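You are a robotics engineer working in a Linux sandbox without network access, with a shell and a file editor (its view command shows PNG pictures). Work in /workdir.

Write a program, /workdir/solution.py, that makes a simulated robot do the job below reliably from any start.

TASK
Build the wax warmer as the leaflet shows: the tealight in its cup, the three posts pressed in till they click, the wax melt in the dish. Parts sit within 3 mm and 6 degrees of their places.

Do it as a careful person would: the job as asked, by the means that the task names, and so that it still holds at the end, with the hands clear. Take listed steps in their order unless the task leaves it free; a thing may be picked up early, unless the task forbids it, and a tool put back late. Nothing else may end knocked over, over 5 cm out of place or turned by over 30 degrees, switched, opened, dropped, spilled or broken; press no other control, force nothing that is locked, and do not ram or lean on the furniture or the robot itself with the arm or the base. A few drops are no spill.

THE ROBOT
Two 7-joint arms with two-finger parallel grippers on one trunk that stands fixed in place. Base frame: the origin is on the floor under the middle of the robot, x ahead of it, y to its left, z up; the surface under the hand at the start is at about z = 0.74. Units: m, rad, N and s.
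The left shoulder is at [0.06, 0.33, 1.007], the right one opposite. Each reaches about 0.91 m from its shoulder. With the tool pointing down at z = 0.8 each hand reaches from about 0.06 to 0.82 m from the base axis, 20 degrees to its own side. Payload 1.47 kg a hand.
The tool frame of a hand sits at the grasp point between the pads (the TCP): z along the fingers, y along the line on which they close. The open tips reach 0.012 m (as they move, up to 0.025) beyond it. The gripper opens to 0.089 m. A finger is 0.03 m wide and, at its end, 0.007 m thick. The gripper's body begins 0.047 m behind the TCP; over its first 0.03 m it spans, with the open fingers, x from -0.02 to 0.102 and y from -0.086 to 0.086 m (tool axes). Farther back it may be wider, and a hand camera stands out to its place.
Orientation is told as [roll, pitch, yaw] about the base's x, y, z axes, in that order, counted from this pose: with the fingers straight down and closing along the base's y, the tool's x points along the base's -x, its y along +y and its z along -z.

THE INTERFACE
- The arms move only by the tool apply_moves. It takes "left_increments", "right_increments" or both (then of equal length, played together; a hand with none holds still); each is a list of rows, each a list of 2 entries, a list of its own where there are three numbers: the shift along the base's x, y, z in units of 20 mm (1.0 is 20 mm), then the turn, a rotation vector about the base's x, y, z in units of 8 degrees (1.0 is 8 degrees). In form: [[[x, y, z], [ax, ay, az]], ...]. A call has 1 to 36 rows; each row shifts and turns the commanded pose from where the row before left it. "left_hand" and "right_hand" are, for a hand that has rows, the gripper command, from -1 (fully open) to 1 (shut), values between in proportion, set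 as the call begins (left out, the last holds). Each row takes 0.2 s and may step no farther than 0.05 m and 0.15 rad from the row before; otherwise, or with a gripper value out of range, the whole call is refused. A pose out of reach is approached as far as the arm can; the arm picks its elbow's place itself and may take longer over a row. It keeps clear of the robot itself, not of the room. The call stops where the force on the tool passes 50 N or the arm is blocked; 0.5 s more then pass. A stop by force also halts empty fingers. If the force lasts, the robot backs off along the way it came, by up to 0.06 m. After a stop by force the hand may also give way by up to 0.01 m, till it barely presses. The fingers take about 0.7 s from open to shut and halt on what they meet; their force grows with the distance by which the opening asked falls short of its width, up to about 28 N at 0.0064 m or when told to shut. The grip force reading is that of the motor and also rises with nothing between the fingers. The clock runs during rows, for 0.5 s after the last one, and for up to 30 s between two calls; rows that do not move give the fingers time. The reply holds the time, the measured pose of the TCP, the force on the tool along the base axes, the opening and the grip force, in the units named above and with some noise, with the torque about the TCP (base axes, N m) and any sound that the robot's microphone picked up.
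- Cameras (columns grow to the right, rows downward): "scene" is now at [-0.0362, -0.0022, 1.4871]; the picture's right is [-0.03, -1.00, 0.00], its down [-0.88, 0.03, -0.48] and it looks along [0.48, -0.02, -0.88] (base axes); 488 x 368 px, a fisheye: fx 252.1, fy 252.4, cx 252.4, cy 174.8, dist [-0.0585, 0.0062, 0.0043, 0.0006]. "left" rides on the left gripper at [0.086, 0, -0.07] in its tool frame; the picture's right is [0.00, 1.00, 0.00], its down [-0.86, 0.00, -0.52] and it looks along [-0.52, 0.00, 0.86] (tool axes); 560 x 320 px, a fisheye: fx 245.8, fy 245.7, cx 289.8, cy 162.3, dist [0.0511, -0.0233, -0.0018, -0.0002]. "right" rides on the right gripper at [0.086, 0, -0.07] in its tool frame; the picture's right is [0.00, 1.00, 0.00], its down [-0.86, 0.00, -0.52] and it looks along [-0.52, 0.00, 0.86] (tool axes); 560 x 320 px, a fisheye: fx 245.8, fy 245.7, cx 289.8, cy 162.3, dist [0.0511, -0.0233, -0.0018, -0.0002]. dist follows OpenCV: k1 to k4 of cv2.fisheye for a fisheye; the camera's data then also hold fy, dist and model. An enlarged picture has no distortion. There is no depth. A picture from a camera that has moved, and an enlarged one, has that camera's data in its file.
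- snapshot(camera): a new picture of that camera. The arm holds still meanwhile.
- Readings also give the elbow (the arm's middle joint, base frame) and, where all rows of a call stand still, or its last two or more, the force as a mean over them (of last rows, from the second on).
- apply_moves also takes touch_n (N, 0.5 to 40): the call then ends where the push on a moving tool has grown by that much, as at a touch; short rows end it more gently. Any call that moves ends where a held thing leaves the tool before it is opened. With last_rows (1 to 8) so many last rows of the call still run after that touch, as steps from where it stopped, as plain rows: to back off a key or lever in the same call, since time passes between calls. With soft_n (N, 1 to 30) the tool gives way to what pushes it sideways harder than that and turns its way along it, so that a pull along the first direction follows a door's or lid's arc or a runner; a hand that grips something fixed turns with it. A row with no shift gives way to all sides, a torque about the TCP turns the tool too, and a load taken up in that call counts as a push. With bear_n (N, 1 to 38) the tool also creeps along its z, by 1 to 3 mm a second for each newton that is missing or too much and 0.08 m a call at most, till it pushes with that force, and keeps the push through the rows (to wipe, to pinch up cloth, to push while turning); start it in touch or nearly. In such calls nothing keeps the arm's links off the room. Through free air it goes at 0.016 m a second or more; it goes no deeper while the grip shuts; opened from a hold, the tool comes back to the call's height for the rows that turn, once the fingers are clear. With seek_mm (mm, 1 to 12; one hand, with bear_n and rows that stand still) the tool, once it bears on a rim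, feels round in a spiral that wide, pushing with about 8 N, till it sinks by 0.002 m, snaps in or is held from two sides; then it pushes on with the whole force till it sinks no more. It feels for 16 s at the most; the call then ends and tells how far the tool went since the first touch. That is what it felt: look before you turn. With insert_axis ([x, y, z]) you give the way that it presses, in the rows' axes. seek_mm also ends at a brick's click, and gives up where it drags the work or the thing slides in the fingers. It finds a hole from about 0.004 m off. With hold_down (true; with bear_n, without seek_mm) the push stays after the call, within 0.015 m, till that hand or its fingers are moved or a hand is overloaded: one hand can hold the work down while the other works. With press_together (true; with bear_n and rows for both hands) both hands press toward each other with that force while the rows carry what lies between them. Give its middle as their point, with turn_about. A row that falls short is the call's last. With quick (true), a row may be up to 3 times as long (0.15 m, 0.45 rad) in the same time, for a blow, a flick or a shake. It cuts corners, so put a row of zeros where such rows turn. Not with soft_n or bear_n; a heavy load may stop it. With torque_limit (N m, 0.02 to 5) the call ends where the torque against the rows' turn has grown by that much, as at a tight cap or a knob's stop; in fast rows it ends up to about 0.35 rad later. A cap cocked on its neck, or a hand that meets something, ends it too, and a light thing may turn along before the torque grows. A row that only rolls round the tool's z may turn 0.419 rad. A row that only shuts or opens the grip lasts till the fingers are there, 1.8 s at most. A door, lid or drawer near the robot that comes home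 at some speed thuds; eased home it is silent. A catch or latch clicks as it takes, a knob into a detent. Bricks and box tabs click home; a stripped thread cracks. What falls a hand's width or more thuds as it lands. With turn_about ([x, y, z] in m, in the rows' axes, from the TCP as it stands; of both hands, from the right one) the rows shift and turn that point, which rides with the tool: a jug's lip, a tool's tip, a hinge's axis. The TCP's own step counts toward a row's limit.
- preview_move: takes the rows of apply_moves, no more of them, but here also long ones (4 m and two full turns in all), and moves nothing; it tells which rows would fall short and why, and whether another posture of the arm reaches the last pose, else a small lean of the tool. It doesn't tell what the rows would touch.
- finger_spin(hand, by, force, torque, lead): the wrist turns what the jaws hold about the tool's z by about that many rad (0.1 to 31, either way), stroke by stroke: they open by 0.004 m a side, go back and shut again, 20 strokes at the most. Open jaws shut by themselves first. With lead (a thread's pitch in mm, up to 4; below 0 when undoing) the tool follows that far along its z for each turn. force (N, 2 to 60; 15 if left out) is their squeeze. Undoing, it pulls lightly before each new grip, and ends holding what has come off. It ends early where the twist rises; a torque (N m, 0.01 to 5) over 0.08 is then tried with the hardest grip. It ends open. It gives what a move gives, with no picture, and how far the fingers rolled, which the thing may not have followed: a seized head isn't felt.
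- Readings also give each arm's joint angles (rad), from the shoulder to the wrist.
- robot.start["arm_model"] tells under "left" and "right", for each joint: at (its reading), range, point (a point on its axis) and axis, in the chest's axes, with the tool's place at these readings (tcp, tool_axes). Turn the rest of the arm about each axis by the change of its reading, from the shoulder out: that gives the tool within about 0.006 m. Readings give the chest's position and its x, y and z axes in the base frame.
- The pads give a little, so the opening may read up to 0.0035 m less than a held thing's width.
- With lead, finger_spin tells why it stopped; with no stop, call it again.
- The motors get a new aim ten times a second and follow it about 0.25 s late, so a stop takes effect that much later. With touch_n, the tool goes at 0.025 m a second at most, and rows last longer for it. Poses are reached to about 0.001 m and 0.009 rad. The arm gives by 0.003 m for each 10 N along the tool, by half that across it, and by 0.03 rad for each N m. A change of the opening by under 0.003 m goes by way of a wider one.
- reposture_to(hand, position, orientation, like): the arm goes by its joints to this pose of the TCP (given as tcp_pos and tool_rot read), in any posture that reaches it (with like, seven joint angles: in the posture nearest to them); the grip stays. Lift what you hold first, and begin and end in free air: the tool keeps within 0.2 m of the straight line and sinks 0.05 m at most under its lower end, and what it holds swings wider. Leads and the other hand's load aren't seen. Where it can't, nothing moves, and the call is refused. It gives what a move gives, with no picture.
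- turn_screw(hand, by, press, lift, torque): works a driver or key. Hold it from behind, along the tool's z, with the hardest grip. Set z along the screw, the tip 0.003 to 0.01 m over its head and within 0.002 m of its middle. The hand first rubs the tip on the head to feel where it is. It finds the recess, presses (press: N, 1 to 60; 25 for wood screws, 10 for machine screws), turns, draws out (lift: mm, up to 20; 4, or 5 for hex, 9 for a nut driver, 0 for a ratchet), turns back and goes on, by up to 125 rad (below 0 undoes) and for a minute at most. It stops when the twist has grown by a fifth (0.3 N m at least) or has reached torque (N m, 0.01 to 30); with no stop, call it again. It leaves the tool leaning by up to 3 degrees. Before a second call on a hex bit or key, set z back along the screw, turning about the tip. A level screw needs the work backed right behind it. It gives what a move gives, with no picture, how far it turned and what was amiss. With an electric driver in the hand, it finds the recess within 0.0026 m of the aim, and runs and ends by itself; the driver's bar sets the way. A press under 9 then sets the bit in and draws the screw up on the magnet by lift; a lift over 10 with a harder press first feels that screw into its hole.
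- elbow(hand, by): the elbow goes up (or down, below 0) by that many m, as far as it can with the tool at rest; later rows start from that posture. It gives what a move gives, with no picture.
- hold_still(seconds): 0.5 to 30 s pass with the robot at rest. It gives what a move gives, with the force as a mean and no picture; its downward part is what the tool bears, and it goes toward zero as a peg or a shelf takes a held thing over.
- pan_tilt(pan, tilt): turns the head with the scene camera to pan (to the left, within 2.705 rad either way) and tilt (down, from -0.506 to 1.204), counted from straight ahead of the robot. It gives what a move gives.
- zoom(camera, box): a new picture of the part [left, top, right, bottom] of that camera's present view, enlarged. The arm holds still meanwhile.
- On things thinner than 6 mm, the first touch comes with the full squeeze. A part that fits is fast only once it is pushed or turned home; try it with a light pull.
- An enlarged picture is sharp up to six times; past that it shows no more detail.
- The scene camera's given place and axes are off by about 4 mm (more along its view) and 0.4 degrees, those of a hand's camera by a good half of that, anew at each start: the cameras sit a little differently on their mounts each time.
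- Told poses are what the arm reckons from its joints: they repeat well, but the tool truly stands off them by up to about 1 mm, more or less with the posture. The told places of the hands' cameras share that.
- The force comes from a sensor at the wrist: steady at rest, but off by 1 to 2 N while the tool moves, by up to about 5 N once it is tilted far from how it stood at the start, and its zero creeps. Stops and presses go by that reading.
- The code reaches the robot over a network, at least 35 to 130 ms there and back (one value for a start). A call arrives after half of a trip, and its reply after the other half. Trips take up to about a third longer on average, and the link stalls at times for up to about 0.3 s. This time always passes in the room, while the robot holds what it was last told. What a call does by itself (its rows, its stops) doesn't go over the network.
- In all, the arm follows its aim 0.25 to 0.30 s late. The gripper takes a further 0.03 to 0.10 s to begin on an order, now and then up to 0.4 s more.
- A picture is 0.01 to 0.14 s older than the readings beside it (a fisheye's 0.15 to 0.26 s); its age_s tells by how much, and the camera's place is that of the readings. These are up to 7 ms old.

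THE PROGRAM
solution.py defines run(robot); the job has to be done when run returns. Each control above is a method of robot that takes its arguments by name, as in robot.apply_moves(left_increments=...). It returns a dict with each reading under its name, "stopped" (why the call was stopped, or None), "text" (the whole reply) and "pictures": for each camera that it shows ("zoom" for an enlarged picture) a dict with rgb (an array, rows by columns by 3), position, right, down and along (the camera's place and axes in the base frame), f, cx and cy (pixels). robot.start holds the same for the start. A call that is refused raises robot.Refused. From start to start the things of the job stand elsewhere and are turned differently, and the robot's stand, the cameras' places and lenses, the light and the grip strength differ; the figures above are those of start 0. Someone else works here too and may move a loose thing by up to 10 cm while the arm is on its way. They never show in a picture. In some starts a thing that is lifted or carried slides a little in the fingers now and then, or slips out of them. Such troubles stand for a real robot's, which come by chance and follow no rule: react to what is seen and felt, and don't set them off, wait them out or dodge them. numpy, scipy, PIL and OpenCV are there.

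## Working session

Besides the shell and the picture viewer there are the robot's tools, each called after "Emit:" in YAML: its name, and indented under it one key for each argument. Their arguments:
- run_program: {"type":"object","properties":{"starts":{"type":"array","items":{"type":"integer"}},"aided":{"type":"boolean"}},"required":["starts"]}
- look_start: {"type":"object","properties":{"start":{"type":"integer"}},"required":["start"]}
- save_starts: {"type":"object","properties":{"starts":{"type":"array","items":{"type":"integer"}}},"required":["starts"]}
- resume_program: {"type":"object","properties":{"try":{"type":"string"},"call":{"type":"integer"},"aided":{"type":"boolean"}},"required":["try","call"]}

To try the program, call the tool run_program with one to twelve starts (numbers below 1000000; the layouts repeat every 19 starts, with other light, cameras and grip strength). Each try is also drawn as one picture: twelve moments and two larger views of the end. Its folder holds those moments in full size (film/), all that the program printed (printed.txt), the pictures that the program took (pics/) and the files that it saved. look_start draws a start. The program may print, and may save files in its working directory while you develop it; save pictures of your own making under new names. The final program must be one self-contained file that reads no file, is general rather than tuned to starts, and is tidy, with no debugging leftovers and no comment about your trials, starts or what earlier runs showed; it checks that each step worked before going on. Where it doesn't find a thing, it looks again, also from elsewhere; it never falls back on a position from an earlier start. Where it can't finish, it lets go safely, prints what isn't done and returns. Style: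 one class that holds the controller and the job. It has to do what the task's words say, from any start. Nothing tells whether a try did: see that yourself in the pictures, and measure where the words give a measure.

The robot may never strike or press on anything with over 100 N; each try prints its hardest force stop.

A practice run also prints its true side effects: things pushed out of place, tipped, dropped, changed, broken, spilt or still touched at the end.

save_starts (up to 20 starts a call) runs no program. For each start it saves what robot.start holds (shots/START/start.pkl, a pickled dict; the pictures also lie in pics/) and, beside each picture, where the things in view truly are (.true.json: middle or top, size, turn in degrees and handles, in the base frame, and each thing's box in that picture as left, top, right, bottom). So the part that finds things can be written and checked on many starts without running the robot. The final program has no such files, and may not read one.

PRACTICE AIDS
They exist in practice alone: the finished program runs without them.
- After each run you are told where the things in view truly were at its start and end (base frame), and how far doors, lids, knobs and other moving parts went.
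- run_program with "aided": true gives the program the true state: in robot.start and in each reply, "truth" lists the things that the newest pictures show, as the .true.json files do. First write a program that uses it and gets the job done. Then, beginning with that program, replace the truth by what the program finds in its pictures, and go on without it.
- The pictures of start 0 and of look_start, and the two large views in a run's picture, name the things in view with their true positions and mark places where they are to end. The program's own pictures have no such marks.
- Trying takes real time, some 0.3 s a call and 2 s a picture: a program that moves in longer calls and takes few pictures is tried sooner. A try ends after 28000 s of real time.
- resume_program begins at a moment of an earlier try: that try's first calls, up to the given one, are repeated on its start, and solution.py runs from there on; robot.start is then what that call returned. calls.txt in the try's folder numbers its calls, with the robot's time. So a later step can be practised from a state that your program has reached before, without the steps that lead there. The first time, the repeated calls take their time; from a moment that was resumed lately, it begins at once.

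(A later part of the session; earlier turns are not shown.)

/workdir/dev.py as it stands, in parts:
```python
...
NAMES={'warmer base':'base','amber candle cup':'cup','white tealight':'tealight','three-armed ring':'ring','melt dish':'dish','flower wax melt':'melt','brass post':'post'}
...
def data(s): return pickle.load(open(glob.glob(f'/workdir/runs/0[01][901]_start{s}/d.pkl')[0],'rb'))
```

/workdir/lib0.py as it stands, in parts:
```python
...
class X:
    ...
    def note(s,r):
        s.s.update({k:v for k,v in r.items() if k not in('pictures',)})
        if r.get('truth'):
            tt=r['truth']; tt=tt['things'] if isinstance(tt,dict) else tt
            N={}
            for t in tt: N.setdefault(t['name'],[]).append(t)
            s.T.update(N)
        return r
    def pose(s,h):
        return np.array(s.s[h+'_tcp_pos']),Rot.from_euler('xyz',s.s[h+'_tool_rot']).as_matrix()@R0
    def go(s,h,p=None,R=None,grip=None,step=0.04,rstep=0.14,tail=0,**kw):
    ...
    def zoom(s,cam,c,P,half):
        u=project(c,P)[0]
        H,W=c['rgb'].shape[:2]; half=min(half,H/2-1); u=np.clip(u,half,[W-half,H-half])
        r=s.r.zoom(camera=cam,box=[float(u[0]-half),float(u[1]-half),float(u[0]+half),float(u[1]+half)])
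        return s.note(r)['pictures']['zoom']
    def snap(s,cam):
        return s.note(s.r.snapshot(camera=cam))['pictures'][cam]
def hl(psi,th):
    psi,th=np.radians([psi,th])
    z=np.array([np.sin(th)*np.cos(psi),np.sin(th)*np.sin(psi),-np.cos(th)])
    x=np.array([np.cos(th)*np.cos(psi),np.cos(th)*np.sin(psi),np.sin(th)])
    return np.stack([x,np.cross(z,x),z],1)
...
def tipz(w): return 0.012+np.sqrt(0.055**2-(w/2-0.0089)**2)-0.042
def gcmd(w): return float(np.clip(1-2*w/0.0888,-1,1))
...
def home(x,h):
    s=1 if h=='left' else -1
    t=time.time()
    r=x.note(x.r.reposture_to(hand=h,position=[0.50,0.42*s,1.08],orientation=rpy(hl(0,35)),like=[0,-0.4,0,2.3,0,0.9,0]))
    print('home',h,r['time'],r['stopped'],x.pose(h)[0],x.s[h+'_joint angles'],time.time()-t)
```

```bash
cd /workdir && cat src/d_fit.py src/e_arm.py dev.py lib0.py solution.py bundle.py
```

```text
# ---------------------------------------------------------------------------- fitting shapes to pictures

def edge_strength(change, colour):
    """From 0 to 1: how much a change per pixel looks like an edge; hue counts more than shade."""
    shade = np.sum(change * unit(colour + 8), axis=-1) ** 2
    hue = np.sum(change ** 2, axis=-1) - shade
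    contrast = np.sqrt(shade + 9 * np.maximum(hue, 0)) / (np.linalg.norm(colour, axis=-1) + 40)
    return contrast ** 1.5 / (contrast ** 1.5 + 0.05 ** 1.5)


def seen_edges(shape, frame, view):
    """The part's edge points that the view shows: base-frame points, pixels and pixel normals."""
    eye = view.frame[:3, 3]
    points, tangents = outline(shape, transform(inverse(frame), eye))
    points, tangents = transform(frame, points), tangents @ frame[:3, :3].T
    pixels = project(view, points)
    shows = in_picture(view, pixels)
    for screen in view.screens:
        shows &= ~screen(points, eye)
    along = unit(project(view, points + 1e-4 * tangents) - pixels)
    return points[shows], pixels[shows], along[shows][:, ::-1] * (1, -1)


def edge_peaks(view, pixels, normals, reach):
    """Offsets and strengths of the picture's edges along each normal, within reach pixels."""
    steps = np.arange(-reach - 2, reach + 3)
    sideways = (normals[:, ::-1] * (1, -1))[:, None, None] * np.array([-3, -1.5, 0, 1.5, 3])[:, None]
    line = pixels[:, None] + steps[:, None] * normals[:, None]
    colours = sample(view.rgb, line[:, :, None] + sideways).mean(axis=2)
    change = (colours[:, 2:] - colours[:, :-2]) / 2
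    strength = edge_strength(change, ndimage.uniform_filter1d(colours, 9, axis=1)[:, 1:-1])
    before, middle, after = strength[:, :-2], strength[:, 1:-1], strength[:, 2:]
    peak = (middle >= before) & (middle > after)
    fraction = np.clip((after - before) / (2 * (2 * middle - before - after) + 1e-9), -0.5, 0.5)
    return steps[2:-2] + fraction, middle * peak


def freedom(shift, turn, axes=np.eye(3)):
    """Columns of shift and turn (mm and degrees, along the axes) by which a guess may be off."""
    sizes = np.concatenate([np.broadcast_to(shift, 3) * MM, np.radians(np.broadcast_to(turn, 3))])
    return np.kron(np.eye(2), axes) * sizes


def twisted(frame, twist, pivot):
    return pose(pivot + twist[:3], twist[3:]) @ pose(-pivot) @ frame


def refine(shape, start, view, leeway, prior=None, pivot=None, widths=(6, 3, 1.5, 1)):
    """Fits a pose to the edges of a view. Gives the pose and the share of its edges found."""
    prior = start if prior is None else prior
    anchor = np.zeros(3) if pivot is None else transform(inverse(prior), pivot)
    stiffness = np.linalg.inv(leeway @ leeway.T)
    frame, score = start, 0.0
    for width in widths:
        points, pixels, normals = seen_edges(shape, frame, view)
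        if len(points) < 15:
            return frame, 0.0
        offsets, strengths = edge_peaks(view, pixels, normals, int(2.5 * width) + 2)
        slope = np.stack([np.sum((project(view, points + 1e-5 * axis) - pixels) * normals, axis=1) / 1e-5
                          for axis in np.eye(3)], axis=1)
        middle = transform(frame, anchor)
        jacobian = np.hstack([slope, np.cross(points - middle, slope)])
        moved = np.concatenate([middle - transform(prior, anchor), difference(prior, frame)[1]])
        twist = np.zeros(6)
        for spread in width * np.geomspace(1, 0.6, 6):
            match = strengths ** 2 * np.exp(-0.5 * ((offsets - (jacobian @ twist)[:, None]) / spread) ** 2)
            total = match.sum(axis=1) + 1e-9
            weighted = jacobian.T * (total / (total + 0.1) / (3 * spread ** 2 + 1))
            twist = np.linalg.solve(weighted @ jacobian + stiffness,
                                    weighted @ ((match * offsets).sum(axis=1) / total) - stiffness @ moved)
        frame = twisted(frame, twist, middle)
        misses = (offsets - (jacobian @ twist)[:, None]) / max(0.8, 0.25 * MM / pixel_size(view, points[0]))
        score = float(np.mean(np.max(strengths * np.exp(-0.5 * misses ** 2), axis=1)))
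    return frame, score


# ---------------------------------------------------------------------------- the arm

def make_arm(model, chest):
    axes = np.array(model["axis"]) @ chest[:3, :3].T
    return Record(axes=unit(axes), points=transform(chest, model["point"]), at=np.array(model["at"]),
                  limits=np.array(model["range"]),
                  tool=chest @ pose(model["tcp"], Rotation.from_matrix(np.transpose(model["tool_axes"])).as_matrix()))


def arm_state(arm, joints):
    """The tool's pose and the Jacobian at these joint angles."""
    turns = Rotation.from_rotvec(arm.axes * (joints - arm.at)[:, None]).as_matrix()
    frame, axes, points = np.eye(4), [], []
    for turn, axis, point in zip(turns, arm.axes, arm.points):
        axes.append(frame[:3, :3] @ axis)
        points.append(transform(frame, point))
        frame = frame @ pose(point - turn @ point, turn)
    tool = frame @ arm.tool
    return tool, np.hstack([np.cross(axes, tool[:3, 3] - points), axes]).T


def joints_for(arm, joints, goal):
    """The joint angles nearest to the given ones that reach a nearby pose, or None."""
    for _ in range(8):
        tool, jacobian = arm_state(arm, joints)
        miss = np.concatenate(difference(tool, goal))
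        if np.linalg.norm(miss) < 1e-3:
            return joints
        joints = joints + jacobian.T @ np.linalg.solve(jacobian @ jacobian.T + 1e-4 * np.eye(6), miss)
    return None
import pickle,sys,glob,time,json
for f in sorted(glob.glob('/workdir/src/[a-f]_*.py')): exec(compile(open(f).read(),f,'exec'))
np.set_printoptions(precision=4,suppress=True,linewidth=200)
def draw(view,items,scale=1,gamma=1):
    im=(255*(np.clip(view.rgb,0,255)/255)**gamma).astype(np.uint8)
    im=cv2.resize(im,None,fx=scale,fy=scale,interpolation=cv2.INTER_CUBIC)
    for k,(sh,fr) in enumerate(items):
        _,px,n=seen_edges(sh,fr,view)
        for p in px: cv2.circle(im,tuple(int(a) for a in np.round(((p+0.5)*scale-0.5)*16)),16,[(0,255,0),(0,0,255),(255,0,0)][k%3],-1,cv2.LINE_AA,4)
    return im
def sheet(ims,cols,name='pics/m.png',size=None):
    if size: ims=[cv2.resize(i,(size,size),interpolation=cv2.INTER_AREA) for i in ims]
    ims=list(ims)+[ims[0]*0]*(-len(ims)%cols)
    cv2.imwrite(name,np.vstack([np.hstack(ims[i:i+cols]) for i in range(0,len(ims),cols)])[...,::-1])
NAMES={'warmer base':'base','amber candle cup':'cup','white tealight':'tealight','three-armed ring':'ring','melt dish':'dish','flower wax melt':'melt','brass post':'post'}
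def true_pose(t):
    k=NAMES[t['name']]; F=pose(t['centre'])@yawed(t['yaw']+(90 if k in('base','ring') else 0))
    return F@pose((-0.011 if k=='ring' else 0,0,-t['size'][2]/2))
def data(s): return pickle.load(open(glob.glob(f'/workdir/runs/0[01][901]_start{s}/d.pkl')[0],'rb'))
import numpy as np, cv2, pickle, time
from scipy.spatial.transform import Rotation as Rot
R0=np.diag([-1.,1,-1])
def ori(yaw=0,pitch=0,roll=0): return Rot.from_euler('xyz',[roll,pitch,yaw]).as_matrix()@R0
def project(c,P):
    P=np.atleast_2d(P)-c['position']
    x,y,z=P@c['right'],P@c['down'],P@c['along']
    if c.get('model')=='fisheye':
        r=np.hypot(x,y)+1e-12; t=np.arctan2(r,z); k=c['dist']
        td=t*(1+k[0]*t**2+k[1]*t**4+k[2]*t**6+k[3]*t**8)
        return np.stack([c['f']*td*x/r+c['cx'],c['fy']*td*y/r+c['cy']],-1)
    return np.stack([c['f']*x/z+c['cx'],c.get('fy',c['f'])*y/z+c['cy']],-1)
class X:
    def __init__(s,robot):
        s.r=robot; s.s=dict(robot.start); s.T={}
        s.note(robot.start)
    def note(s,r):
        s.s.update({k:v for k,v in r.items() if k not in('pictures',)})
        if r.get('truth'):
            tt=r['truth']; tt=tt['things'] if isinstance(tt,dict) else tt
            N={}
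            for t in tt: N.setdefault(t['name'],[]).append(t)
            s.T.update(N)
        return r
    def pose(s,h):
        return np.array(s.s[h+'_tcp_pos']),Rot.from_euler('xyz',s.s[h+'_tool_rot']).as_matrix()@R0
    def go(s,h,p=None,R=None,grip=None,step=0.04,rstep=0.14,tail=0,**kw):
        p0,Ra=s.pose(h)
        d=np.zeros(3) if p is None else np.array(p)-p0
        w=np.zeros(3) if R is None else Rot.from_matrix(R@Ra.T).as_rotvec()
        n=int(max(1,np.ceil(np.linalg.norm(d)/step),np.ceil(np.linalg.norm(w)/rstep)))
        rows=[[list(d/n/0.02),list(np.degrees(w/n)/8)]]*n+[[[0,0,0],[0,0,0]]]*tail
        for i in range(0,len(rows),36):
            a={h+'_increments':rows[i:i+36]}
            if grip is not None: a[h+'_hand']=grip
            r=s.note(s.r.apply_moves(**a,**kw))
            if r['stopped']: print('STOP',r['stopped']); break
        return r
    def zoom(s,cam,c,P,half):
        u=project(c,P)[0]
        H,W=c['rgb'].shape[:2]; half=min(half,H/2-1); u=np.clip(u,half,[W-half,H-half])
        r=s.r.zoom(camera=cam,box=[float(u[0]-half),float(u[1]-half),float(u[0]+half),float(u[1]+half)])
        return s.note(r)['pictures']['zoom']
    def snap(s,cam):
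        return s.note(s.r.snapshot(camera=cam))['pictures'][cam]
def hl(psi,th):
    psi,th=np.radians([psi,th])
    z=np.array([np.sin(th)*np.cos(psi),np.sin(th)*np.sin(psi),-np.cos(th)])
    x=np.array([np.cos(th)*np.cos(psi),np.cos(th)*np.sin(psi),np.sin(th)])
    return np.stack([x,np.cross(z,x),z],1)
CP=np.array([0.086,0,-0.07]); CA=np.array([-0.5175,0,0.8557])
def cam_now(x,h):
    p,R=x.pose(h); c=dict(x.r.start['pictures'][h])
    c.update(position=p+R@CP,right=R[:,1],along=R@CA,down=np.cross(R@CA,R[:,1])); return c
def view(x,h,P,psi,th,d,size):
    R=hl(psi,th); p=np.array(P)-R@(CP+CA*d)
    x.go(h,p,R,tail=3)
    print(h,psi,th,np.round(x.pose(h)[0]-p,4),x.s[h+'_joint angles'])
    return x.zoom(h,cam_now(x,h),P,size/d*246)
def tipz(w): return 0.012+np.sqrt(0.055**2-(w/2-0.0089)**2)-0.042
def gcmd(w): return float(np.clip(1-2*w/0.0888,-1,1))
def rpy(R): return [float(a) for a in Rot.from_matrix(R@R0.T).as_euler('xyz')]
def home(x,h):
    s=1 if h=='left' else -1
    t=time.time()
    r=x.note(x.r.reposture_to(hand=h,position=[0.50,0.42*s,1.08],orientation=rpy(hl(0,35)),like=[0,-0.4,0,2.3,0,0.9,0]))
    print('home',h,r['time'],r['stopped'],x.pose(h)[0],x.s[h+'_joint angles'],time.time()-t)
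import numpy as np, cv2, pickle, time
from scipy.spatial.transform import Rotation as Rot
R0=np.diag([-1.,1,-1])
def ori(yaw=0,pitch=0,roll=0): return Rot.from_euler('xyz',[roll,pitch,yaw]).as_matrix()@R0
def project(c,P):
    P=np.atleast_2d(P)-c['position']
    x,y,z=P@c['right'],P@c['down'],P@c['along']
    if c.get('model')=='fisheye':
        r=np.hypot(x,y)+1e-12; t=np.arctan2(r,z); k=c['dist']
        td=t*(1+k[0]*t**2+k[1]*t**4+k[2]*t**6+k[3]*t**8)
        return np.stack([c['f']*td*x/r+c['cx'],c['fy']*td*y/r+c['cy']],-1)
    return np.stack([c['f']*x/z+c['cx'],c.get('fy',c['f'])*y/z+c['cy']],-1)
class X:
    def __init__(s,robot):
        s.r=robot; s.s=dict(robot.start); s.T={}
        s.note(robot.start)
    def note(s,r):
        s.s.update({k:v for k,v in r.items() if k not in('pictures',)})
        if r.get('truth'):
            tt=r['truth']; tt=tt['things'] if isinstance(tt,dict) else tt
            N={}
            for t in tt: N.setdefault(t['name'],[]).append(t)
            s.T.update(N)
        return r
    def pose(s,h):
        return np.array(s.s[h+'_tcp_pos']),Rot.from_euler('xyz',s.s[h+'_tool_rot']).as_matrix()@R0
    def go(s,h,p=None,R=None,grip=None,step=0.04,rstep=0.14,tail=0,**kw):
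        p0,Ra=s.pose(h)
        d=np.zeros(3) if p is None else np.array(p)-p0
        w=np.zeros(3) if R is None else Rot.from_matrix(R@Ra.T).as_rotvec()
        n=int(max(1,np.ceil(np.linalg.norm(d)/step),np.ceil(np.linalg.norm(w)/rstep)))
        rows=[[list(d/n/0.02),list(np.degrees(w/n)/8)]]*n+[[[0,0,0],[0,0,0]]]*tail
        for i in range(0,len(rows),36):
            a={h+'_increments':rows[i:i+36]}
            if grip is not None: a[h+'_hand']=grip
            r=s.note(s.r.apply_moves(**a,**kw))
            if r['stopped']: print('STOP',r['stopped']); break
        return r
    def zoom(s,cam,c,P,half):
        u=project(c,P)[0]
        H,W=c['rgb'].shape[:2]; half=min(half,H/2-1); u=np.clip(u,half,[W-half,H-half])
        r=s.r.zoom(camera=cam,box=[float(u[0]-half),float(u[1]-half),float(u[0]+half),float(u[1]+half)])
        return s.note(r)['pictures']['zoom']
    def snap(s,cam):
        return s.note(s.r.snapshot(camera=cam))['pictures'][cam]
def hl(psi,th):
    psi,th=np.radians([psi,th])
    z=np.array([np.sin(th)*np.cos(psi),np.sin(th)*np.sin(psi),-np.cos(th)])
    x=np.array([np.cos(th)*np.cos(psi),np.cos(th)*np.sin(psi),np.sin(th)])
    return np.stack([x,np.cross(z,x),z],1)
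CP=np.array([0.086,0,-0.07]); CA=np.array([-0.5175,0,0.8557])
def cam_now(x,h):
    p,R=x.pose(h); c=dict(x.r.start['pictures'][h])
    c.update(position=p+R@CP,right=R[:,1],along=R@CA,down=np.cross(R@CA,R[:,1])); return c
def view(x,h,P,psi,th,d,size):
    R=hl(psi,th); p=np.array(P)-R@(CP+CA*d)
    x.go(h,p,R,tail=3)
    print(h,psi,th,np.round(x.pose(h)[0]-p,4),x.s[h+'_joint angles'])
    return x.zoom(h,cam_now(x,h),P,size/d*246)
def tipz(w): return 0.012+np.sqrt(0.055**2-(w/2-0.0089)**2)-0.042
def gcmd(w): return float(np.clip(1-2*w/0.0888,-1,1))
def rpy(R): return [float(a) for a in Rot.from_matrix(R@R0.T).as_euler('xyz')]
def home(x,h):
    s=1 if h=='left' else -1
    t=time.time()
    r=x.note(x.r.reposture_to(hand=h,position=[0.50,0.42*s,1.08],orientation=rpy(hl(0,35)),like=[0,-0.4,0,2.3,0,0.9,0]))

def run(robot):
    x=X(robot); D={}
    home(x,'left'); home(x,'right')
    x.note(robot.pan_tilt(pan=0,tilt=0.85))
    c=x.snap('scene'); D['scene']=c
    T0={k:[dict(t) for t in v] for k,v in x.T.items()}; D['T']=T0
    D['tiles']=[x.zoom('scene',c,[0.56,y,0.75],72) for y in (0.33,-0.02,-0.37)]
    D['parts']=[]
    for name in ['warmer base','amber candle cup','white tealight','three-armed ring','melt dish','flower wax melt']:
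        D['parts'].append((name,x.zoom('scene',c,T0[name][0]['centre'],40)))
    D['parts'].append(('brass post',x.zoom('scene',c,np.mean([t['centre'] for t in T0['brass post']],0),40)))
    for h in ('left','right'):
        D['fing',h]=(x.note(robot.zoom(camera=h,box=[150,140,430,320]))['pictures']['zoom'],x.pose(h),x.s[h+'_grip_width'])
    B=np.array(T0['warmer base'][0]['centre'])
    if B[0]<0.52:
        for h in ('left','right'):
            s=1 if h=='left' else -1
            D['base',h]=[]
            for psi,th in [(-40*s,0),(60*s,0),(-40*s,45),(-140*s,0),(-200*s,0)]:
                z=view(x,h,B,psi,th,0.22 if th else 0.215,0.066); D['base',h].append((z,x.pose(h)))
            x.go(h,x.pose(h)[0]+[0,0,0.08],hl(-40*s,0))
            if h=='left':
                P=np.mean([t['centre'] for t in T0['brass post']],0); D['post']=[]
                for psi,th in [(-90,0),(0,0),(80,0)]:
                    z=view(x,h,P,psi,th,0.2,0.05); D['post'].append((z,x.pose(h)))
            x.go(h,[0.5,0.35*s,1.05],hl(0,20)); home(x,h)
    D['T1']=x.T
    pickle.dump(D,open('d.pkl','wb'))
from dev import *
def bundle(spec,obs,lee,fix=(),widths=(4,3,2,1.5,1,1,1),first=(16,10,6,3,2)):
    # spec: list of [profile, edges, places, ripple]
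    spec=[[np.array(s[0],float)]+list(s[1:]) for s in spec]
    keys=[(i,e) for i,s in enumerate(spec) for e in s[1]]
    F=[g for v,g in obs]
    for it,width in enumerate(widths):
        groups=[lathe(*s) for s in spec]; shape=sum(groups,[])
        if it==0: F=[refine(shape,f,v,lee,widths=first)[0] for (v,g),f in zip(obs,F)]
        n=2*len(keys)+6*len(obs); A=np.zeros((n,n)); b=np.zeros(n); Q={k:[] for k in keys}
        for vi,((v,g),f) in enumerate(zip(obs,F)):
            eye=transform(inverse(f),v.frame[:3,3]); o=2*len(keys)+6*vi
            for ki,(i,e) in enumerate(keys):
                for so in groups[i]:
                    p,t=circle_edge(so,e); ok=~behind_shape(shape,p,eye)
                    P=transform(f,p); px=project(v,P); ok&=in_picture(v,px)
                    if ok.sum()<2: continue
                    p,t,P,px=p[ok],t[ok],P[ok],px[ok]
                    nn=unit(project(v,P+1e-4*t@f[:3,:3].T)-px)[:,::-1]*(1,-1)
                    off,st=edge_peaks(v,px,nn,int(2.5*width)+2)
                    m=st**2*np.exp(-.5*(off/width)**2); tot=m.sum(1)+1e-9; d=(m*off).sum(1)/tot; w=tot/(tot+.1)/4
                    Q[i,e]+=list((st*np.exp(-.5*(off/width)**2)).max(1))
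                    sl=np.stack([np.sum((project(v,P+1e-5*a)-px)*nn,1)/1e-5 for a in np.eye(3)],1)
                    rad=unit((p-so.at)*(1,1,0))@f[:3,:3].T
                    J=np.hstack([(sl*rad).sum(1)[:,None],(sl@f[:3,2])[:,None],sl,np.cross(P-f[:3,3],sl)])
                    ix=np.r_[2*ki,2*ki+1,o:o+6]; A[np.ix_(ix,ix)]+=(J.T*w)@J; b[ix]+=(J.T*w)@d
            K=np.linalg.inv(lee@lee.T); A[o:o+6,o:o+6]+=K; b[o:o+6]-=K@np.concatenate(difference(g,f))
        for j in range(2*len(keys)): A[j,j]+=1/(0.3e-3)**2
        for k,c in fix: j=2*keys.index(k)+c; A[j,j]+=1e16
        x=np.linalg.solve(A,b)
        for ki,(i,e) in enumerate(keys): spec[i][0][e]+=x[2*ki:2*ki+2]*1000
        F=[twisted(f,x[2*len(keys)+6*vi:][:6],f[:3,3]) for vi,f in enumerate(F)]
    for i,e in keys: print('  ',i,e,np.round(spec[i][0][e],2),len(Q[i,e]),round(float(np.mean(Q[i,e])),2) if Q[i,e] else '')
    return shape,F
if __name__=='__main__':
    ims=[]
    obs=[]
    for s in (5,8,14,17):
        D=pickle.load(open(f'runs/009_start{s}/d.pkl','rb'))
        for h in('left','right'):
            obs+=[(make_view(z),true_pose(D['T']['warmer base'][0])) for z,_ in D['base',h][:4]]
    print('base')
    sh,F=bundle([([(0,0),(63,0),(63,24.5),(61.5,26),(0,26)],[1,2],[(0,0,0)]),
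      ([(24,0),(27.5,0),(27.5,3.5),(27,4),(25.5,4),(24,2.5)],[0,1,2,3,4,5],[(0,0,26)]),
      ([(5.4,0),(8.8,0),(8.8,13.5),(8.3,14),(6.9,14),(5.4,12.5)],[0,1,2,3,4,5],triple(44,26))],obs,freedom(3,[.4,.4,2]),fix=[((2,4),1)])
    ims.append(draw(obs[0][0],[(sh,F[0])]))
    D=pickle.load(open(f'runs/009_start14/d.pkl','rb'))
    g=true_pose(D['T']['brass post'][1]); print('post')
    obs=[(make_view(z),g) for z,_ in D['post']]
    sh,F=bundle([([(0,0),(4,0),(5,1),(5,78),(3,78),(3,86),(1.3,91),(0,91)],[3,4,5,6],[(0,0,0)]),([(6,0),(12,0),(12,19),(11,20),(7,20),(6,19)],[1,2,3,4],[(0,0,0)])],obs,freedom(3,.3),fix=[((0,6),1),((0,3),0)],first=(25,16,10,6,3))
    print([(f[:3,3]-g[:3,3])*1000 for f in F])
    ims+=[draw(obs[i][0],[(sh,F[i])]) for i in(1,2)]
    out,T0=pickle.load(open('runs/007_start7/top.pkl','rb')); F0=pickle.load(open('F.pkl','rb'))
    def go(n,spec,fix):
        print(n); obs=[(make_view(out[n][i]),F0[n,i]) for i in range(3)]
        sh,F=bundle(spec,obs,freedom([1,1,0.3],[.3,.3,2]),fix,widths=(6,4,3,2,1.5,1,1),first=(2,)); ims.append(draw(obs[2][0],[(sh,F[2])],1,0.7))
    go('amber candle cup',[([(0,0),(21.8,0),(23,1.2),(23,14.4),(22.4,15),(21,15),(19.5,13.5),(19.5,3),(0,3)],[2,3,4,5,6,7],[(0,0,0)])],[((0,5),1),((0,3),0)])
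    go('melt dish',[([(0,0),(19,0),(21,2),(21,7),(26.5,7),(29,11.3),(29,23.2),(28.3,24),(25.8,24),(21,11),(0,11)],[5,6,7,8,9],[(0,0,0)])],[((0,8),1),((0,6),0)]); ims.pop()
    go('flower wax melt',[([(0,0),(16,0),(17,1),(17,13),(10,16.5),(0,18)],[2,3],[(0,0,0)],0.7)],[((0,3),0),((0,2),1)])
    go('three-armed ring',[([(21.5,0),(27.5,0),(27.5,8.5),(27,9),(23,9),(21.5,7.5)],[0,1,2,4,5],[(0,0,0)]),([(4.5,0),(7.8,0),(7.8,8.5),(7.2,9),(4.3,9),(3.5,8.2),(3.5,1.5)],[1,2,4,5,6],triple(44,0)),([(0,0),(4,0),(4,7),(0,7)],[],triple(29,0)+triple(34,0))],[((0,4),1)])
    sheet(ims,3,size=500)
```

View /workdir/start0/pics/000_scene.png

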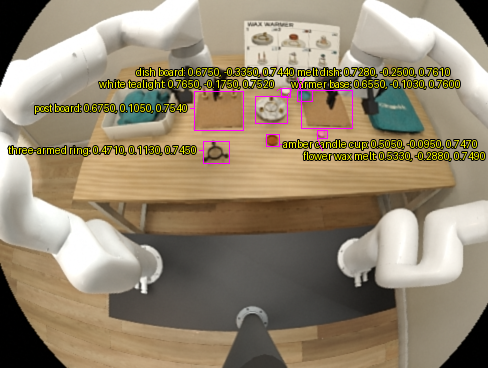

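```bash
cd /workdir && cat > t1.py <<'E'
from dev import *
for s in range(19):
    T=data(s)['T']
    print(s,' '.join(f"{NAMES[n][:4]}({t['centre'][0]:.2f},{t['centre'][1]:.2f},{t['centre'][2]:.3f})" for n in NAMES for t in T[n][:1]), 'yaw',T['warmer base'][0]['yaw'])
T=data(17)['T']
for k,v in T.items(): print(v[0])
T=data(3)['T']
for k,v in T.items():
    if k in NAMES: print(v[0])
E
python t1.py
```

```text
0 base(0.66,-0.10,0.760) cup(0.51,-0.10,0.747) teal(0.77,-0.17,0.752) ring(0.47,0.11,0.745) dish(0.73,-0.25,0.761) melt(0.53,-0.29,0.749) post(0.74,0.17,0.794) yaw -94.0
1 base(0.56,-0.02,0.760) cup(0.60,-0.16,0.756) teal(0.72,-0.35,0.757) ring(0.57,0.19,0.754) dish(0.42,-0.23,0.752) melt(0.58,-0.32,0.758) post(0.69,0.27,0.794) yaw 57.0
2 base(0.66,0.01,0.760) cup(0.62,-0.12,0.756) teal(0.68,-0.27,0.761) ring(0.51,0.05,0.745) dish(0.89,-0.20,0.752) melt(0.50,-0.27,0.755) post(0.69,0.32,0.794) yaw 89.0
3 base(0.62,0.01,0.760) cup(0.46,-0.07,0.747) teal(0.60,-0.12,0.752) ring(0.52,0.18,0.752) dish(0.70,-0.32,0.761) melt(0.68,-0.23,0.758) post(0.69,0.27,0.794) yaw -98.0
4 base(0.74,-0.14,0.760) cup(0.56,-0.31,0.753) teal(0.53,-0.15,0.752) ring(0.59,0.02,0.754) dish(0.57,-0.45,0.753) melt(0.68,-0.46,0.749) post(0.74,0.17,0.794) yaw 1.0
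5 base(0.46,0.03,0.760) cup(0.46,-0.28,0.753) teal(0.56,-0.21,0.761) ring(0.49,0.26,0.754) dish(0.64,-0.21,0.761) melt(0.63,0.04,0.749) post(0.64,0.32,0.794) yaw -24.0
6 base(0.58,-0.04,0.760) cup(0.71,-0.24,0.756) teal(0.64,-0.40,0.757) ring(0.61,0.19,0.754) dish(0.56,-0.18,0.758) melt(0.42,-0.19,0.749) post(0.69,0.21,0.794) yaw 106.0
7 base(0.57,0.08,0.760) cup(0.56,-0.09,0.756) teal(0.53,-0.22,0.761) ring(0.39,0.19,0.745) dish(0.40,-0.05,0.752) melt(0.44,-0.13,0.749) post(0.64,0.36,0.794) yaw -97.0
8 base(0.46,0.01,0.760) cup(0.64,-0.29,0.756) teal(0.56,-0.35,0.761) ring(0.50,0.22,0.750) dish(0.73,-0.34,0.761) melt(0.67,-0.09,0.749) post(0.69,0.27,0.794) yaw -10.0
9 base(0.66,-0.05,0.760) cup(0.73,-0.30,0.756) teal(0.74,-0.38,0.759) ring(0.51,0.10,0.750) dish(0.53,-0.16,0.752) melt(0.47,-0.37,0.749) post(0.69,0.21,0.794) yaw -106.0
10 base(0.70,-0.07,0.760) cup(0.52,-0.05,0.747) teal(0.63,-0.30,0.761) ring(0.59,0.17,0.754) dish(0.76,-0.36,0.761) melt(0.67,-0.42,0.749) post(0.74,0.21,0.794) yaw -17.0
11 base(0.61,-0.03,0.760) cup(0.73,-0.11,0.747) teal(0.64,-0.17,0.761) ring(0.48,-0.06,0.745) dish(0.67,-0.24,0.761) melt(0.59,-0.37,0.749) post(0.69,0.27,0.794) yaw -85.0
12 base(0.58,-0.08,0.760) cup(0.55,-0.24,0.755) teal(0.63,-0.46,0.752) ring(0.40,-0.07,0.745) dish(0.50,-0.32,0.761) melt(0.39,-0.22,0.749) post(0.64,0.17,0.794) yaw -88.0
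13 base(0.59,0.00,0.760) cup(0.37,-0.33,0.747) teal(0.54,-0.25,0.761) ring(0.38,0.12,0.745) dish(0.61,-0.14,0.761) melt(0.46,-0.20,0.754) post(0.64,0.27,0.794) yaw 172.0
14 base(0.47,-0.08,0.760) cup(0.63,-0.28,0.756) teal(0.53,-0.26,0.761) ring(0.39,0.16,0.748) dish(0.39,-0.36,0.752) melt(0.58,-0.14,0.749) post(0.58,0.21,0.794) yaw -177.0
15 base(0.60,0.04,0.760) cup(0.48,-0.20,0.756) teal(0.47,0.01,0.752) ring(0.51,0.34,0.754) dish(0.67,-0.24,0.761) melt(0.56,-0.18,0.758) post(0.64,0.32,0.794) yaw -103.0
16 base(0.70,-0.13,0.760) cup(0.76,-0.29,0.756) teal(0.55,-0.07,0.752) ring(0.56,0.13,0.752) dish(0.67,-0.40,0.761) melt(0.55,-0.17,0.749) post(0.74,0.17,0.794) yaw -69.0
17 base(0.50,0.02,0.760) cup(0.56,-0.23,0.756) teal(0.39,-0.12,0.752) ring(0.67,-0.02,0.745) dish(0.66,-0.33,0.761) melt(0.60,-0.11,0.749) post(0.64,0.27,0.794) yaw 9.0
18 base(0.71,-0.03,0.760) cup(0.57,-0.20,0.755) teal(0.73,-0.33,0.761) ring(0.56,0.02,0.745) dish(0.53,-0.34,0.752) melt(0.68,-0.19,0.758) post(0.74,0.27,0.794) yaw 100.0
{'name': 'warmer base', 'centre': [0.497, 0.019, 0.76], 'size': [0.126, 0.126, 0.04], 'yaw': 9.0, 'tilt': 0, 'foot_top_z': [0.74, 0.78]}
{'name': 'amber candle cup', 'centre': [0.556, -0.23, 0.756], 'size': [0.046, 0.046, 0.015], 'yaw': 118.0, 'tilt': 0, 'foot_top_z': [0.749, 0.764]}
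{'name': 'white tealight', 'centre': [0.385, -0.124, 0.752], 'size': [0.038, 0.038, 0.025], 'yaw': 158.0, 'tilt': 0, 'foot_top_z': [0.74, 0.765]}
{'name': 'three-armed ring', 'centre': [0.666, -0.024, 0.745], 'size': [0.092, 0.082, 0.01], 'yaw': -4.0, 'tilt': 0, 'foot_top_z': [0.74, 0.75]}
{'name': 'melt dish', 'centre': [0.66, -0.327, 0.761], 'size': [0.058, 0.058, 0.024], 'yaw': 138.0, 'tilt': 0, 'foot_top_z': [0.749, 0.773]}
{'name': 'flower wax melt', 'centre': [0.6, -0.11, 0.749], 'size': [0.034, 0.034, 0.018], 'yaw': -130.0, 'tilt': 0, 'foot_top_z': [0.74, 0.758]}
{'name': 'brass post', 'centre': [0.637, 0.265, 0.794], 'size': [0.01, 0.01, 0.091], 'yaw': 90.0, 'tilt': 0, 'foot_top_z': [0.749, 0.84]}
{'name': 'dish board', 'centre': [0.584, -0.247, 0.744], 'size': [0.19, 0.2, 0.009], 'yaw': -96.0, 'tilt': 0, 'foot_top_z': [0.74, 0.749]}
{'name': 'post board', 'centre': [0.575, 0.205, 0.754], 'size': [0.19, 0.2, 0.029], 'yaw': -90.0, 'tilt': 0, 'foot_top_z': [0.74, 0.769]}
{'name': 'teal t-shirt', 'centre': [0.573, 0.534, 0.79], 'corners': [[0.486, 0.448, 0.811], [0.668, 0.432, 0.759], [0.654, 0.629, 0.748], [0.528, 0.652, 0.754]], 'top_z': 0.885, 'own_corners': [[0.672, 0.491, 0.746], [0.64, 0.51, 0.745], [0.67, 0.574, 0.775], [0.67, 0.559, 0.748]], 'lies_open': 0.12, 'neck': [0.514, 0.556, 0.822]}
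{'name': 'washing basket', 'centre': [0.57, 0.54, 0.782], 'size': [0.3, 0.23, 0.085], 'yaw': -90.0, 'tilt': 0, 'foot_top_z': [0.74, 0.825]}
{'name': 'folded teal t-shirt', 'centre': [0.629, -0.579, 0.769], 'size': [0.286, 0.372, 0.02], 'yaw': -89.0, 'tilt': 0, 'foot_top_z': [0.76, 0.779]}
{'name': 'warmer base', 'centre': [0.621, 0.005, 0.76], 'size': [0.126, 0.126, 0.04], 'yaw': -98.0, 'tilt': 0, 'foot_top_z': [0.74, 0.78]}
{'name': 'amber candle cup', 'centre': [0.464, -0.068, 0.747], 'size': [0.046, 0.046, 0.015], 'yaw': -118.0, 'tilt': 0, 'foot_top_z': [0.74, 0.755]}
{'name': 'white tealight', 'centre': [0.603, -0.116, 0.752], 'size': [0.038, 0.038, 0.025], 'yaw': -108.0, 'tilt': 0, 'foot_top_z': [0.74, 0.765]}
{'name': 'three-armed ring', 'centre': [0.517, 0.185, 0.752], 'size': [0.092, 0.082, 0.01], 'yaw': 32.0, 'tilt': 17, 'foot_top_z': [0.729, 0.774]}
{'name': 'melt dish', 'centre': [0.704, -0.319, 0.761], 'size': [0.058, 0.058, 0.024], 'yaw': -57.0, 'tilt': 0, 'foot_top_z': [0.749, 0.773]}
{'name': 'flower wax melt', 'centre': [0.684, -0.233, 0.758], 'size': [0.034, 0.034, 0.018], 'yaw': -168.0, 'tilt': 0, 'foot_top_z': [0.749, 0.767]}
{'name': 'brass post', 'centre': [0.687, 0.265, 0.794], 'size': [0.01, 0.01, 0.091], 'yaw': 90.0, 'tilt': 0, 'foot_top_z': [0.749, 0.84]}
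```

```bash
cd /workdir && cat lib0.py > solution.py && cat >> solution.py <<'E'

np.set_printoptions(precision=4,suppress=True,linewidth=200)
L=open('log.txt','w')
def log(*a): print(*a,file=L,flush=True)
def run(robot):
    x=X(robot)
    home(x,'left'); home(x,'right')
    x.note(robot.pan_tilt(pan=0,tilt=0.85))
    c=x.snap('scene')
    T={k:[dict(t) for t in v] for k,v in x.T.items()}
    B=np.array(T['warmer base'][0]['centre'])*[1,1,0]
    def st(h,tag,r):
        log(tag,x.pose(h)[0],'F',x.s[h+'_contact_force'],'w',x.s[h+'_grip_width'],r['stopped'],[l for l in r['text'].split('\n') if 'ound' in l or 'lick' in l],[k for k in r if 'ound' in k])
    def pp(h,name,tip,w,z,psi=30,opn=None):
        t=T[name][0]; P=np.array([*t['centre'][:2],t['foot_top_z'][0]]); R=hl(psi,0)
        off=np.array([0,0,tip+tipz(w)])
        x.go(h,P+off+[0,0,0.12],R,grip=gcmd(w+0.016),tail=2)
        x.go(h,P+off,R,step=0.02,tail=2)
        st(h,name+' grip',x.go(h,grip=1,tail=3))
        x.go(h,[P[0],P[1],max(z+off[2]+0.05,0.86)],R,step=0.02)
        x.go(h,B+[0,0,max(z+off[2]+0.05,0.86)],R,step=0.03,tail=2)
        st(h,'above',x.go(h,B+[0,0,z+0.02]+off,R,step=0.02,tail=3))
        st(h,'touch',x.go(h,B+[0,0,z-0.005]+off,R,step=0.003,touch_n=4,tail=2))
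        log(' bottom z',x.pose(h)[0][2]-off[2])
        st(h,'open',x.go(h,grip=gcmd(opn or w+0.008),tail=3))
        x.go(h,x.pose(h)[0]+[0,0,0.1],R,step=0.02)
        home(x,h)
        x.zoom('scene',c,B+[0,0,0.8],40); log(x.T[name],x.T['warmer base'])
    pp('right','amber candle cup',8,0.0456,0.766,psi=9)
    pp('right','white tealight',13,0.038,0.769,psi=9)
    h='left'
    yaw=np.radians(T['warmer base'][0]['yaw']+90)
    S=sorted([B+0.044*np.array([np.cos(yaw+a),np.sin(yaw+a),0]) for a in np.radians([0,120,240])],key=lambda p:p[1])
    for t,s in zip(T['brass post'],S):
        P=np.array([*t['centre'][:2],0.749]); R=hl(-30,0); off=np.array([0,0,0.055+tipz(0.01)])
        x.go(h,P+off+[0,0,0.08],R,grip=gcmd(0.03),tail=2)
        x.go(h,P+off,R,step=0.02,tail=2)
        st(h,'post grip',x.go(h,grip=1,tail=3))
        st(h,'lift',x.go(h,P+off+[0,0,0.12],R,step=0.02,tail=2))
        x.go(h,s+off+[0,0,0.869],R,step=0.03,tail=2)
        st(h,'above',x.go(h,s+off+[0,0,0.785],R,step=0.02,tail=3))
        st(h,'touch',x.go(h,s+off+[0,0,0.755],R,step=0.003,touch_n=3,tail=2))
        for i in range(14):
            r=x.go(h,x.pose(h)[0]+[0,0,-0.001],tail=2); st(h,f' push foot {x.pose(h)[0][2]-off[2]:.4f}',r)
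            if abs(x.s[h+'_contact_force'][2])>30: break
        st(h,'open',x.go(h,grip=gcmd(0.03),tail=3))
        x.go(h,x.pose(h)[0]+[0,0,0.08],R,step=0.02)
        x.zoom('scene',c,B+[0,0,0.8],40); log(x.T['brass post'],x.T['warmer base'])
    log(r['text'])
    home(x,h)
E
sed -i "s/^    print('home'.*$/    pass/" solution.py
```

```text
(no output)
```

Emit:
run_program:
  starts: [17]
  aided: true

```text
start 17: the program ran to its end; ended at 674 s after 392 calls; force stops 0; side effects: none; picture: runs/012_start17/film.png
truly, at the start (base frame, m): warmer base middle [0.497, 0.019, 0.76], turned 9.0 degrees; amber candle cup middle [0.556, -0.23, 0.756], turned 118.0 degrees; white tealight middle [0.385, -0.124, 0.752], turned 158.0 degrees; three-armed ring middle [0.666, -0.024, 0.745], turned -4.0 degrees; melt dish middle [0.66, -0.327, 0.761], turned 138.0 degrees; flower wax melt middle [0.6, -0.11, 0.749], turned -130.0 degrees; brass post middle [0.637, 0.265, 0.794], turned 90.0 degrees; brass post middle [0.637, 0.205, 0.794], turned 90.0 degrees; brass post middle [0.637, 0.145, 0.794], turned 90.0 degrees; dish board middle [0.584, -0.247, 0.744], turned -96.0 degrees; post board middle [0.575, 0.205, 0.754], turned -90.0 degrees; teal t-shirt middle [0.573, 0.534, 0.79], its own corners (two of the hem, then the upper outer ends) [[0.672, 0.491, 0.746], [0.64, 0.51, 0.745], [0.67, 0.574, 0.775], [0.67, 0.559, 0.748]], the middle of its top edge [0.514, 0.556, 0.822], 12% lying open
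truly, at the end (base frame, m): warmer base middle [0.497, 0.019, 0.76], turned 9.0 degrees; amber candle cup middle [0.556, -0.23, 0.756], turned 118.0 degrees; white tealight middle [0.385, -0.124, 0.752], turned 158.0 degrees; three-armed ring middle [0.666, -0.024, 0.745], turned -4.0 degrees; melt dish middle [0.66, -0.327, 0.761], turned 138.0 degrees; flower wax melt middle [0.6, -0.11, 0.749], turned -130.0 degrees; brass post middle [0.463, -0.009, 0.812], turned 90.0 degrees; brass post middle [0.538, 0.003, 0.812], turned 90.0 degrees; brass post middle [0.49, 0.062, 0.812], turned 90.0 degrees; teal t-shirt middle [0.573, 0.534, 0.79], its own corners (two of the hem, then the upper outer ends) [[0.672, 0.491, 0.746], [0.64, 0.51, 0.745], [0.67, 0.574, 0.775], [0.67, 0.559, 0.748]], the middle of its top edge [0.514, 0.556, 0.822], 12% lying open; washing basket middle [0.57, 0.54, 0.782], turned -90.0 degrees; folded teal t-shirt middle [0.629, -0.579, 0.769], turned -89.0 degrees; dish board middle [0.584, -0.247, 0.744], turned -96.0 degrees; folded teal t-shirt middle [0.646, -0.574, 0.749], turned -91.0 degrees; post board middle [0.575, 0.205, 0.754], turned -90.0 degrees
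STOP stopped in row 8 (left hand): the force on the tool changed by as much as was asked; the commanded pose now lies on the row's line, as far along as the tool got
STOP stopped in row 9 (left hand): the force on the tool changed by as much as was asked; the commanded pose now lies on the row's line, as far along as the tool got
STOP stopped in row 8 (left hand): the force on the tool changed by as much as was asked; the commanded pose now lies on the row's line, as far along as the tool got
```

```bash
cd /workdir && cut -c1-260 runs/012_start17/log.txt
```

```text
amber candle cup grip [ 0.5009 -0.4109  1.4405] F [-0.1, 0.2, 0.8] w 0.0 None [] []
above [ 0.5009 -0.4109  1.4405] F [0.2, 0.2, 0.5] w 0.0 None [] []
touch [ 0.5319 -0.4259  1.5382] F [0.4, 0.1, 0.9] w 0.0 None [] []
 bottom z -6.485014565675199
open [ 0.532  -0.426   1.5381] F [0.2, 0.0, 0.9] w 0.0533 None [] []
[{'name': 'amber candle cup', 'centre': [0.556, -0.23, 0.756], 'size': [0.046, 0.046, 0.015], 'yaw': 118.0, 'tilt': 0, 'foot_top_z': [0.749, 0.764]}] [{'name': 'warmer base', 'centre': [0.497, 0.019, 0.76], 'size': [0.126, 0.126, 0.04], 'yaw': 9.0, 'tilt': 0, 
white tealight grip [ 0.4943 -0.4117  1.4465] F [0.0, 0.1, 0.4] w 0.0 None [] []
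above [ 0.4943 -0.4118  1.4465] F [-0.1, -0.1, 0.5] w 0.0 None [] []
touch [ 0.5204 -0.4775  1.5805] F [-0.2, -0.3, 1.3] w 0.0 None [] []
 bottom z -11.443564683481917
open [ 0.5217 -0.4776  1.5799] F [0.0, -0.4, 1.4] w 0.0461 None [] []
[{'name': 'white tealight', 'centre': [0.385, -0.124, 0.752], 'size': [0.038, 0.038, 0.025], 'yaw': 158.0, 'tilt': 0, 'foot_top_z': [0.74, 0.765]}] [{'name': 'warmer base', 'centre': [0.497, 0.019, 0.76], 'size': [0.126, 0.126, 0.04], 'yaw': 9.0, 'tilt': 0, 'f
post grip [0.6372 0.265  0.8297] F [0.2, 0.1, 0.2] w 0.0101 None [] []
lift [0.6367 0.2655 0.9492] F [0.1, 0.1, -0.6] w 0.0101 None [] []
above [ 0.4625 -0.009   0.8648] F [0.0, 0.0, -0.5] w 0.0101 None [] []
touch [ 0.4631 -0.0095  0.8469] F [0.4, -0.6, -1.9] w 0.0101 stopped in row 8 (left hand): the force on the tool changed by as much as was asked; the commanded pose now lies on the row's line, as far along as the tool got [] []
 push foot 0.7670 [ 0.4631 -0.0096  0.8469] F [0.0, 0.1, 0.0] w 0.0101 None [] []
 push foot 0.7670 [ 0.4631 -0.0096  0.8469] F [-0.5, 0.7, 2.6] w 0.0101 None [] []
 push foot 0.7670 [ 0.4631 -0.0096  0.8469] F [-0.9, 1.3, 4.6] w 0.0101 None [] []
 push foot 0.7670 [ 0.4632 -0.0096  0.8469] F [-1.9, 1.8, 6.3] w 0.0101 None [] []
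 push foot 0.7670 [ 0.4632 -0.0096  0.8469] F [-2.7, 2.7, 8.3] w 0.0101 None [] []
 push foot 0.7670 [ 0.4632 -0.0096  0.8469] F [-3.4, 3.4, 10.1] w 0.0101 None [] []
 push foot 0.7670 [ 0.4632 -0.0096  0.8469] F [-4.1, 3.8, 11.8] w 0.0101 None [] []
 push foot 0.7670 [ 0.4632 -0.0096  0.8469] F [-4.2, 2.9, 12.9] w 0.0101 None [] []
 push foot 0.7662 [ 0.4633 -0.0097  0.8461] F [-4.4, 4.2, 13.7] w 0.0101 None [] []
 push foot 0.7651 [ 0.4637 -0.01    0.845 ] F [-3.0, 2.8, 13.8] w 0.0101 None [] []
 push foot 0.7647 [ 0.4638 -0.01    0.8446] F [-3.4, 3.1, 14.8] w 0.0101 None [] []
 push foot 0.7644 [ 0.4637 -0.0099  0.8443] F [-3.4, 3.3, 15.0] w 0.0101 None [] []
 push foot 0.7627 [ 0.4643 -0.0105  0.8426] F [-3.0, 2.9, 14.7] w 0.0101 None [] []
 push foot 0.7623 [ 0.4644 -0.0106  0.8422] F [-3.5, 3.5, 15.3] w 0.0101 None [] []
open [ 0.4644 -0.0105  0.8423] F [-0.1, 0.2, 0.1] w 0.0295 None [] []
[{'name': 'brass post', 'centre': [0.463, -0.009, 0.812], 'size': [0.01, 0.01, 0.091], 'yaw': 91.0, 'tilt': 0, 'foot_top_z': [0.766, 0.857]}, {'name': 'brass post', 'centre': [0.637, 0.205, 0.794], 'size': [0.01, 0.01, 0.091], 'yaw': 90.0, 'tilt': 0, 'foot_top
post grip [0.6372 0.2047 0.8289] F [0.0, 0.3, -0.1] w 0.0101 None [] []
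lift [0.6369 0.2053 0.9493] F [0.0, 0.1, -0.7] w 0.0101 None [] []
above [0.5378 0.0035 0.8652] F [0.2, 0.0, -0.7] w 0.0101 None [] []
touch [0.5383 0.0026 0.8459] F [0.7, -0.4, -1.6] w 0.0101 stopped in row 9 (left hand): the force on the tool changed by as much as was asked; the commanded pose now lies on the row's line, as far along as the tool got [] []
 push foot 0.7660 [0.5384 0.0024 0.8459] F [0.4, -0.4, -0.1] w 0.0101 None [] []
 push foot 0.7660 [0.5384 0.0024 0.8459] F [-0.1, 0.2, 2.6] w 0.0101 None [] []
 push foot 0.7660 [0.5384 0.0023 0.8459] F [-0.8, 0.8, 4.2] w 0.0101 None [] []
 push foot 0.7660 [0.5383 0.0024 0.8459] F [0.2, 0.8, 5.1] w 0.0101 None [] []
 push foot 0.7660 [0.5385 0.0023 0.8459] F [-1.9, 1.7, 7.4] w 0.0101 None [] []
 push foot 0.7660 [0.5384 0.0023 0.8459] F [-1.5, 2.0, 8.5] w 0.0101 None [] []
 push foot 0.7660 [0.5385 0.0023 0.8459] F [-1.7, 2.3, 9.9] w 0.0101 None [] []
 push foot 0.7659 [0.5388 0.0022 0.8458] F [-1.6, 1.3, 10.6] w 0.0101 None [] []
 push foot 0.7658 [0.5393 0.0022 0.8457] F [-1.6, 1.3, 11.7] w 0.0101 None [] []
 push foot 0.7656 [0.5402 0.0019 0.8455] F [-1.0, 1.7, 12.9] w 0.0101 None [] []
 push foot 0.7653 [0.5411 0.0015 0.8452] F [-0.6, 1.5, 13.6] w 0.0101 None [] []
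 push foot 0.7652 [0.541  0.0015 0.8451] F [-0.6, 0.7, 13.7] w 0.0101 None [] []
 push foot 0.7649 [0.5414 0.0014 0.8448] F [-0.3, 0.8, 14.7] w 0.0101 None [] []
 push foot 0.7635 [0.5411 0.0016 0.8434] F [0.0, 1.0, 15.0] w 0.0101 None [] []
open [0.5402 0.0022 0.8439] F [0.4, 0.0, 0.0] w 0.0295 None [] []
[{'name': 'brass post', 'centre': [0.463, -0.009, 0.812], 'size': [0.01, 0.01, 0.091], 'yaw': 91.0, 'tilt': 0, 'foot_top_z': [0.766, 0.857]}, {'name': 'brass post', 'centre': [0.538, 0.003, 0.812], 'size': [0.01, 0.01, 0.091], 'yaw': 90.0, 'tilt': 0, 'foot_top
post grip [0.6371 0.1452 0.8293] F [0.3, 0.0, 0.0] w 0.0101 None [] []
lift [0.6368 0.1452 0.9493] F [0.5, 0.1, -0.9] w 0.0101 None [] []
above [0.4896 0.0621 0.8648] F [0.3, 0.2, -0.8] w 0.0101 None [] []
touch [0.4899 0.0621 0.8464] F [1.0, -0.3, -2.2] w 0.0101 stopped in row 8 (left hand): the force on the tool changed by as much as was asked; the commanded pose now lies on the row's line, as far along as the tool got [] []
 push foot 0.7665 [0.49   0.0621 0.8464] F [0.3, 0.2, -0.2] w 0.0101 None [] []
 push foot 0.7665 [0.49   0.062  0.8464] F [-0.1, 0.5, 2.5] w 0.0101 None [] []
 push foot 0.7665 [0.49   0.062  0.8464] F [-0.9, 0.9, 4.5] w 0.0101 None [] []
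 push foot 0.7665 [0.49   0.062  0.8464] F [-1.8, 1.5, 6.4] w 0.0101 None [] []
 push foot 0.7665 [0.49   0.062  0.8464] F [-2.9, 2.2, 8.2] w 0.0101 None [] []
 push foot 0.7665 [0.49   0.062  0.8464] F [-3.7, 2.8, 10.2] w 0.0101 None [] []
 push foot 0.7665 [0.49   0.062  0.8464] F [-4.6, 3.3, 12.0] w 0.0101 None [] []
 push foot 0.7665 [0.4901 0.062  0.8464] F [-5.4, 3.8, 13.7] w 0.0101 None [] []
 push foot 0.7651 [0.4906 0.0616 0.845 ] F [-4.8, 3.7, 13.6] w 0.0101 None [] []
 push foot 0.7650 [0.4906 0.0616 0.8449] F [-4.7, 3.6, 13.5] w 0.0101 None [] []
 push foot 0.7639 [0.4908 0.0612 0.8438] F [-3.3, 2.4, 13.7] w 0.0101 None [] []
 push foot 0.7638 [0.4908 0.0612 0.8437] F [-3.7, 2.6, 14.1] w 0.0101 None [] []
 push foot 0.7625 [0.4915 0.0613 0.8424] F [-3.5, 2.7, 14.5] w 0.0101 None [] []
 push foot 0.7619 [0.4915 0.0608 0.8418] F [-3.7, 2.8, 14.7] w 0.0101 None [] []
open [0.4914 0.0609 0.8418] F [0.4, 0.2, 0.0] w 0.0295 None [] []
[{'name': 'brass post', 'centre': [0.463, -0.009, 0.812], 'size': [0.01, 0.01, 0.091], 'yaw': 90.0, 'tilt': 0, 'foot_top_z': [0.766, 0.857]}, {'name': 'brass post', 'centre': [0.538, 0.003, 0.812], 'size': [0.01, 0.01, 0.091], 'yaw': 90.0, 'tilt': 0, 'foot_top
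time: 667.7
left_tcp_pos: [0.4915, 0.0608, 0.8418]
left_tool_rot: [-0.005, 0.002, 2.616]
left_contact_force: [-3.7, 2.8, 14.7]
left_mean force: [-3.53, 2.66, 14.63]
left_ft_torque: [-0.03, 0.17, 0.0]
left_grip_width: 0.0101
left_grip_force: 26.5
left_joint angles: [0.382, 0.293, 0.185, 2.058, -0.082, 0.794, 0.093]
left_elbow: [0.181, 0.271, 1.273]
right_tcp_pos: [0.4996, -0.4199, 1.08]
right_tool_rot: [0.003, 0.613, -3.137]
right_contact_force: [-0.2, -0.3, 0.8]
right_mean force: [-0.2, -0.31, 0.76]
right_ft_torque: [0.04, 0.03, 0.04]
right_grip_width: 0.0461
right_grip_force: 0.1
right_joint angles: [-0.026, -0.531, -0.195, 2.449, 0.052, 0.618, -0.264]
right_elbow: [-0.0439, -0.337, 1.286]
left joints allow a turn about the tool's z of: [3.665, -3.142]
chest position: [-0.0003, 0.0001, 1.007]
chest axes: [[1.0, 0.0, 0.0003], [0.0, 1.0, 0.0], [-0.0003, 0.0, 1.0]]
head pan, tilt: [0.002, 0.852]
```

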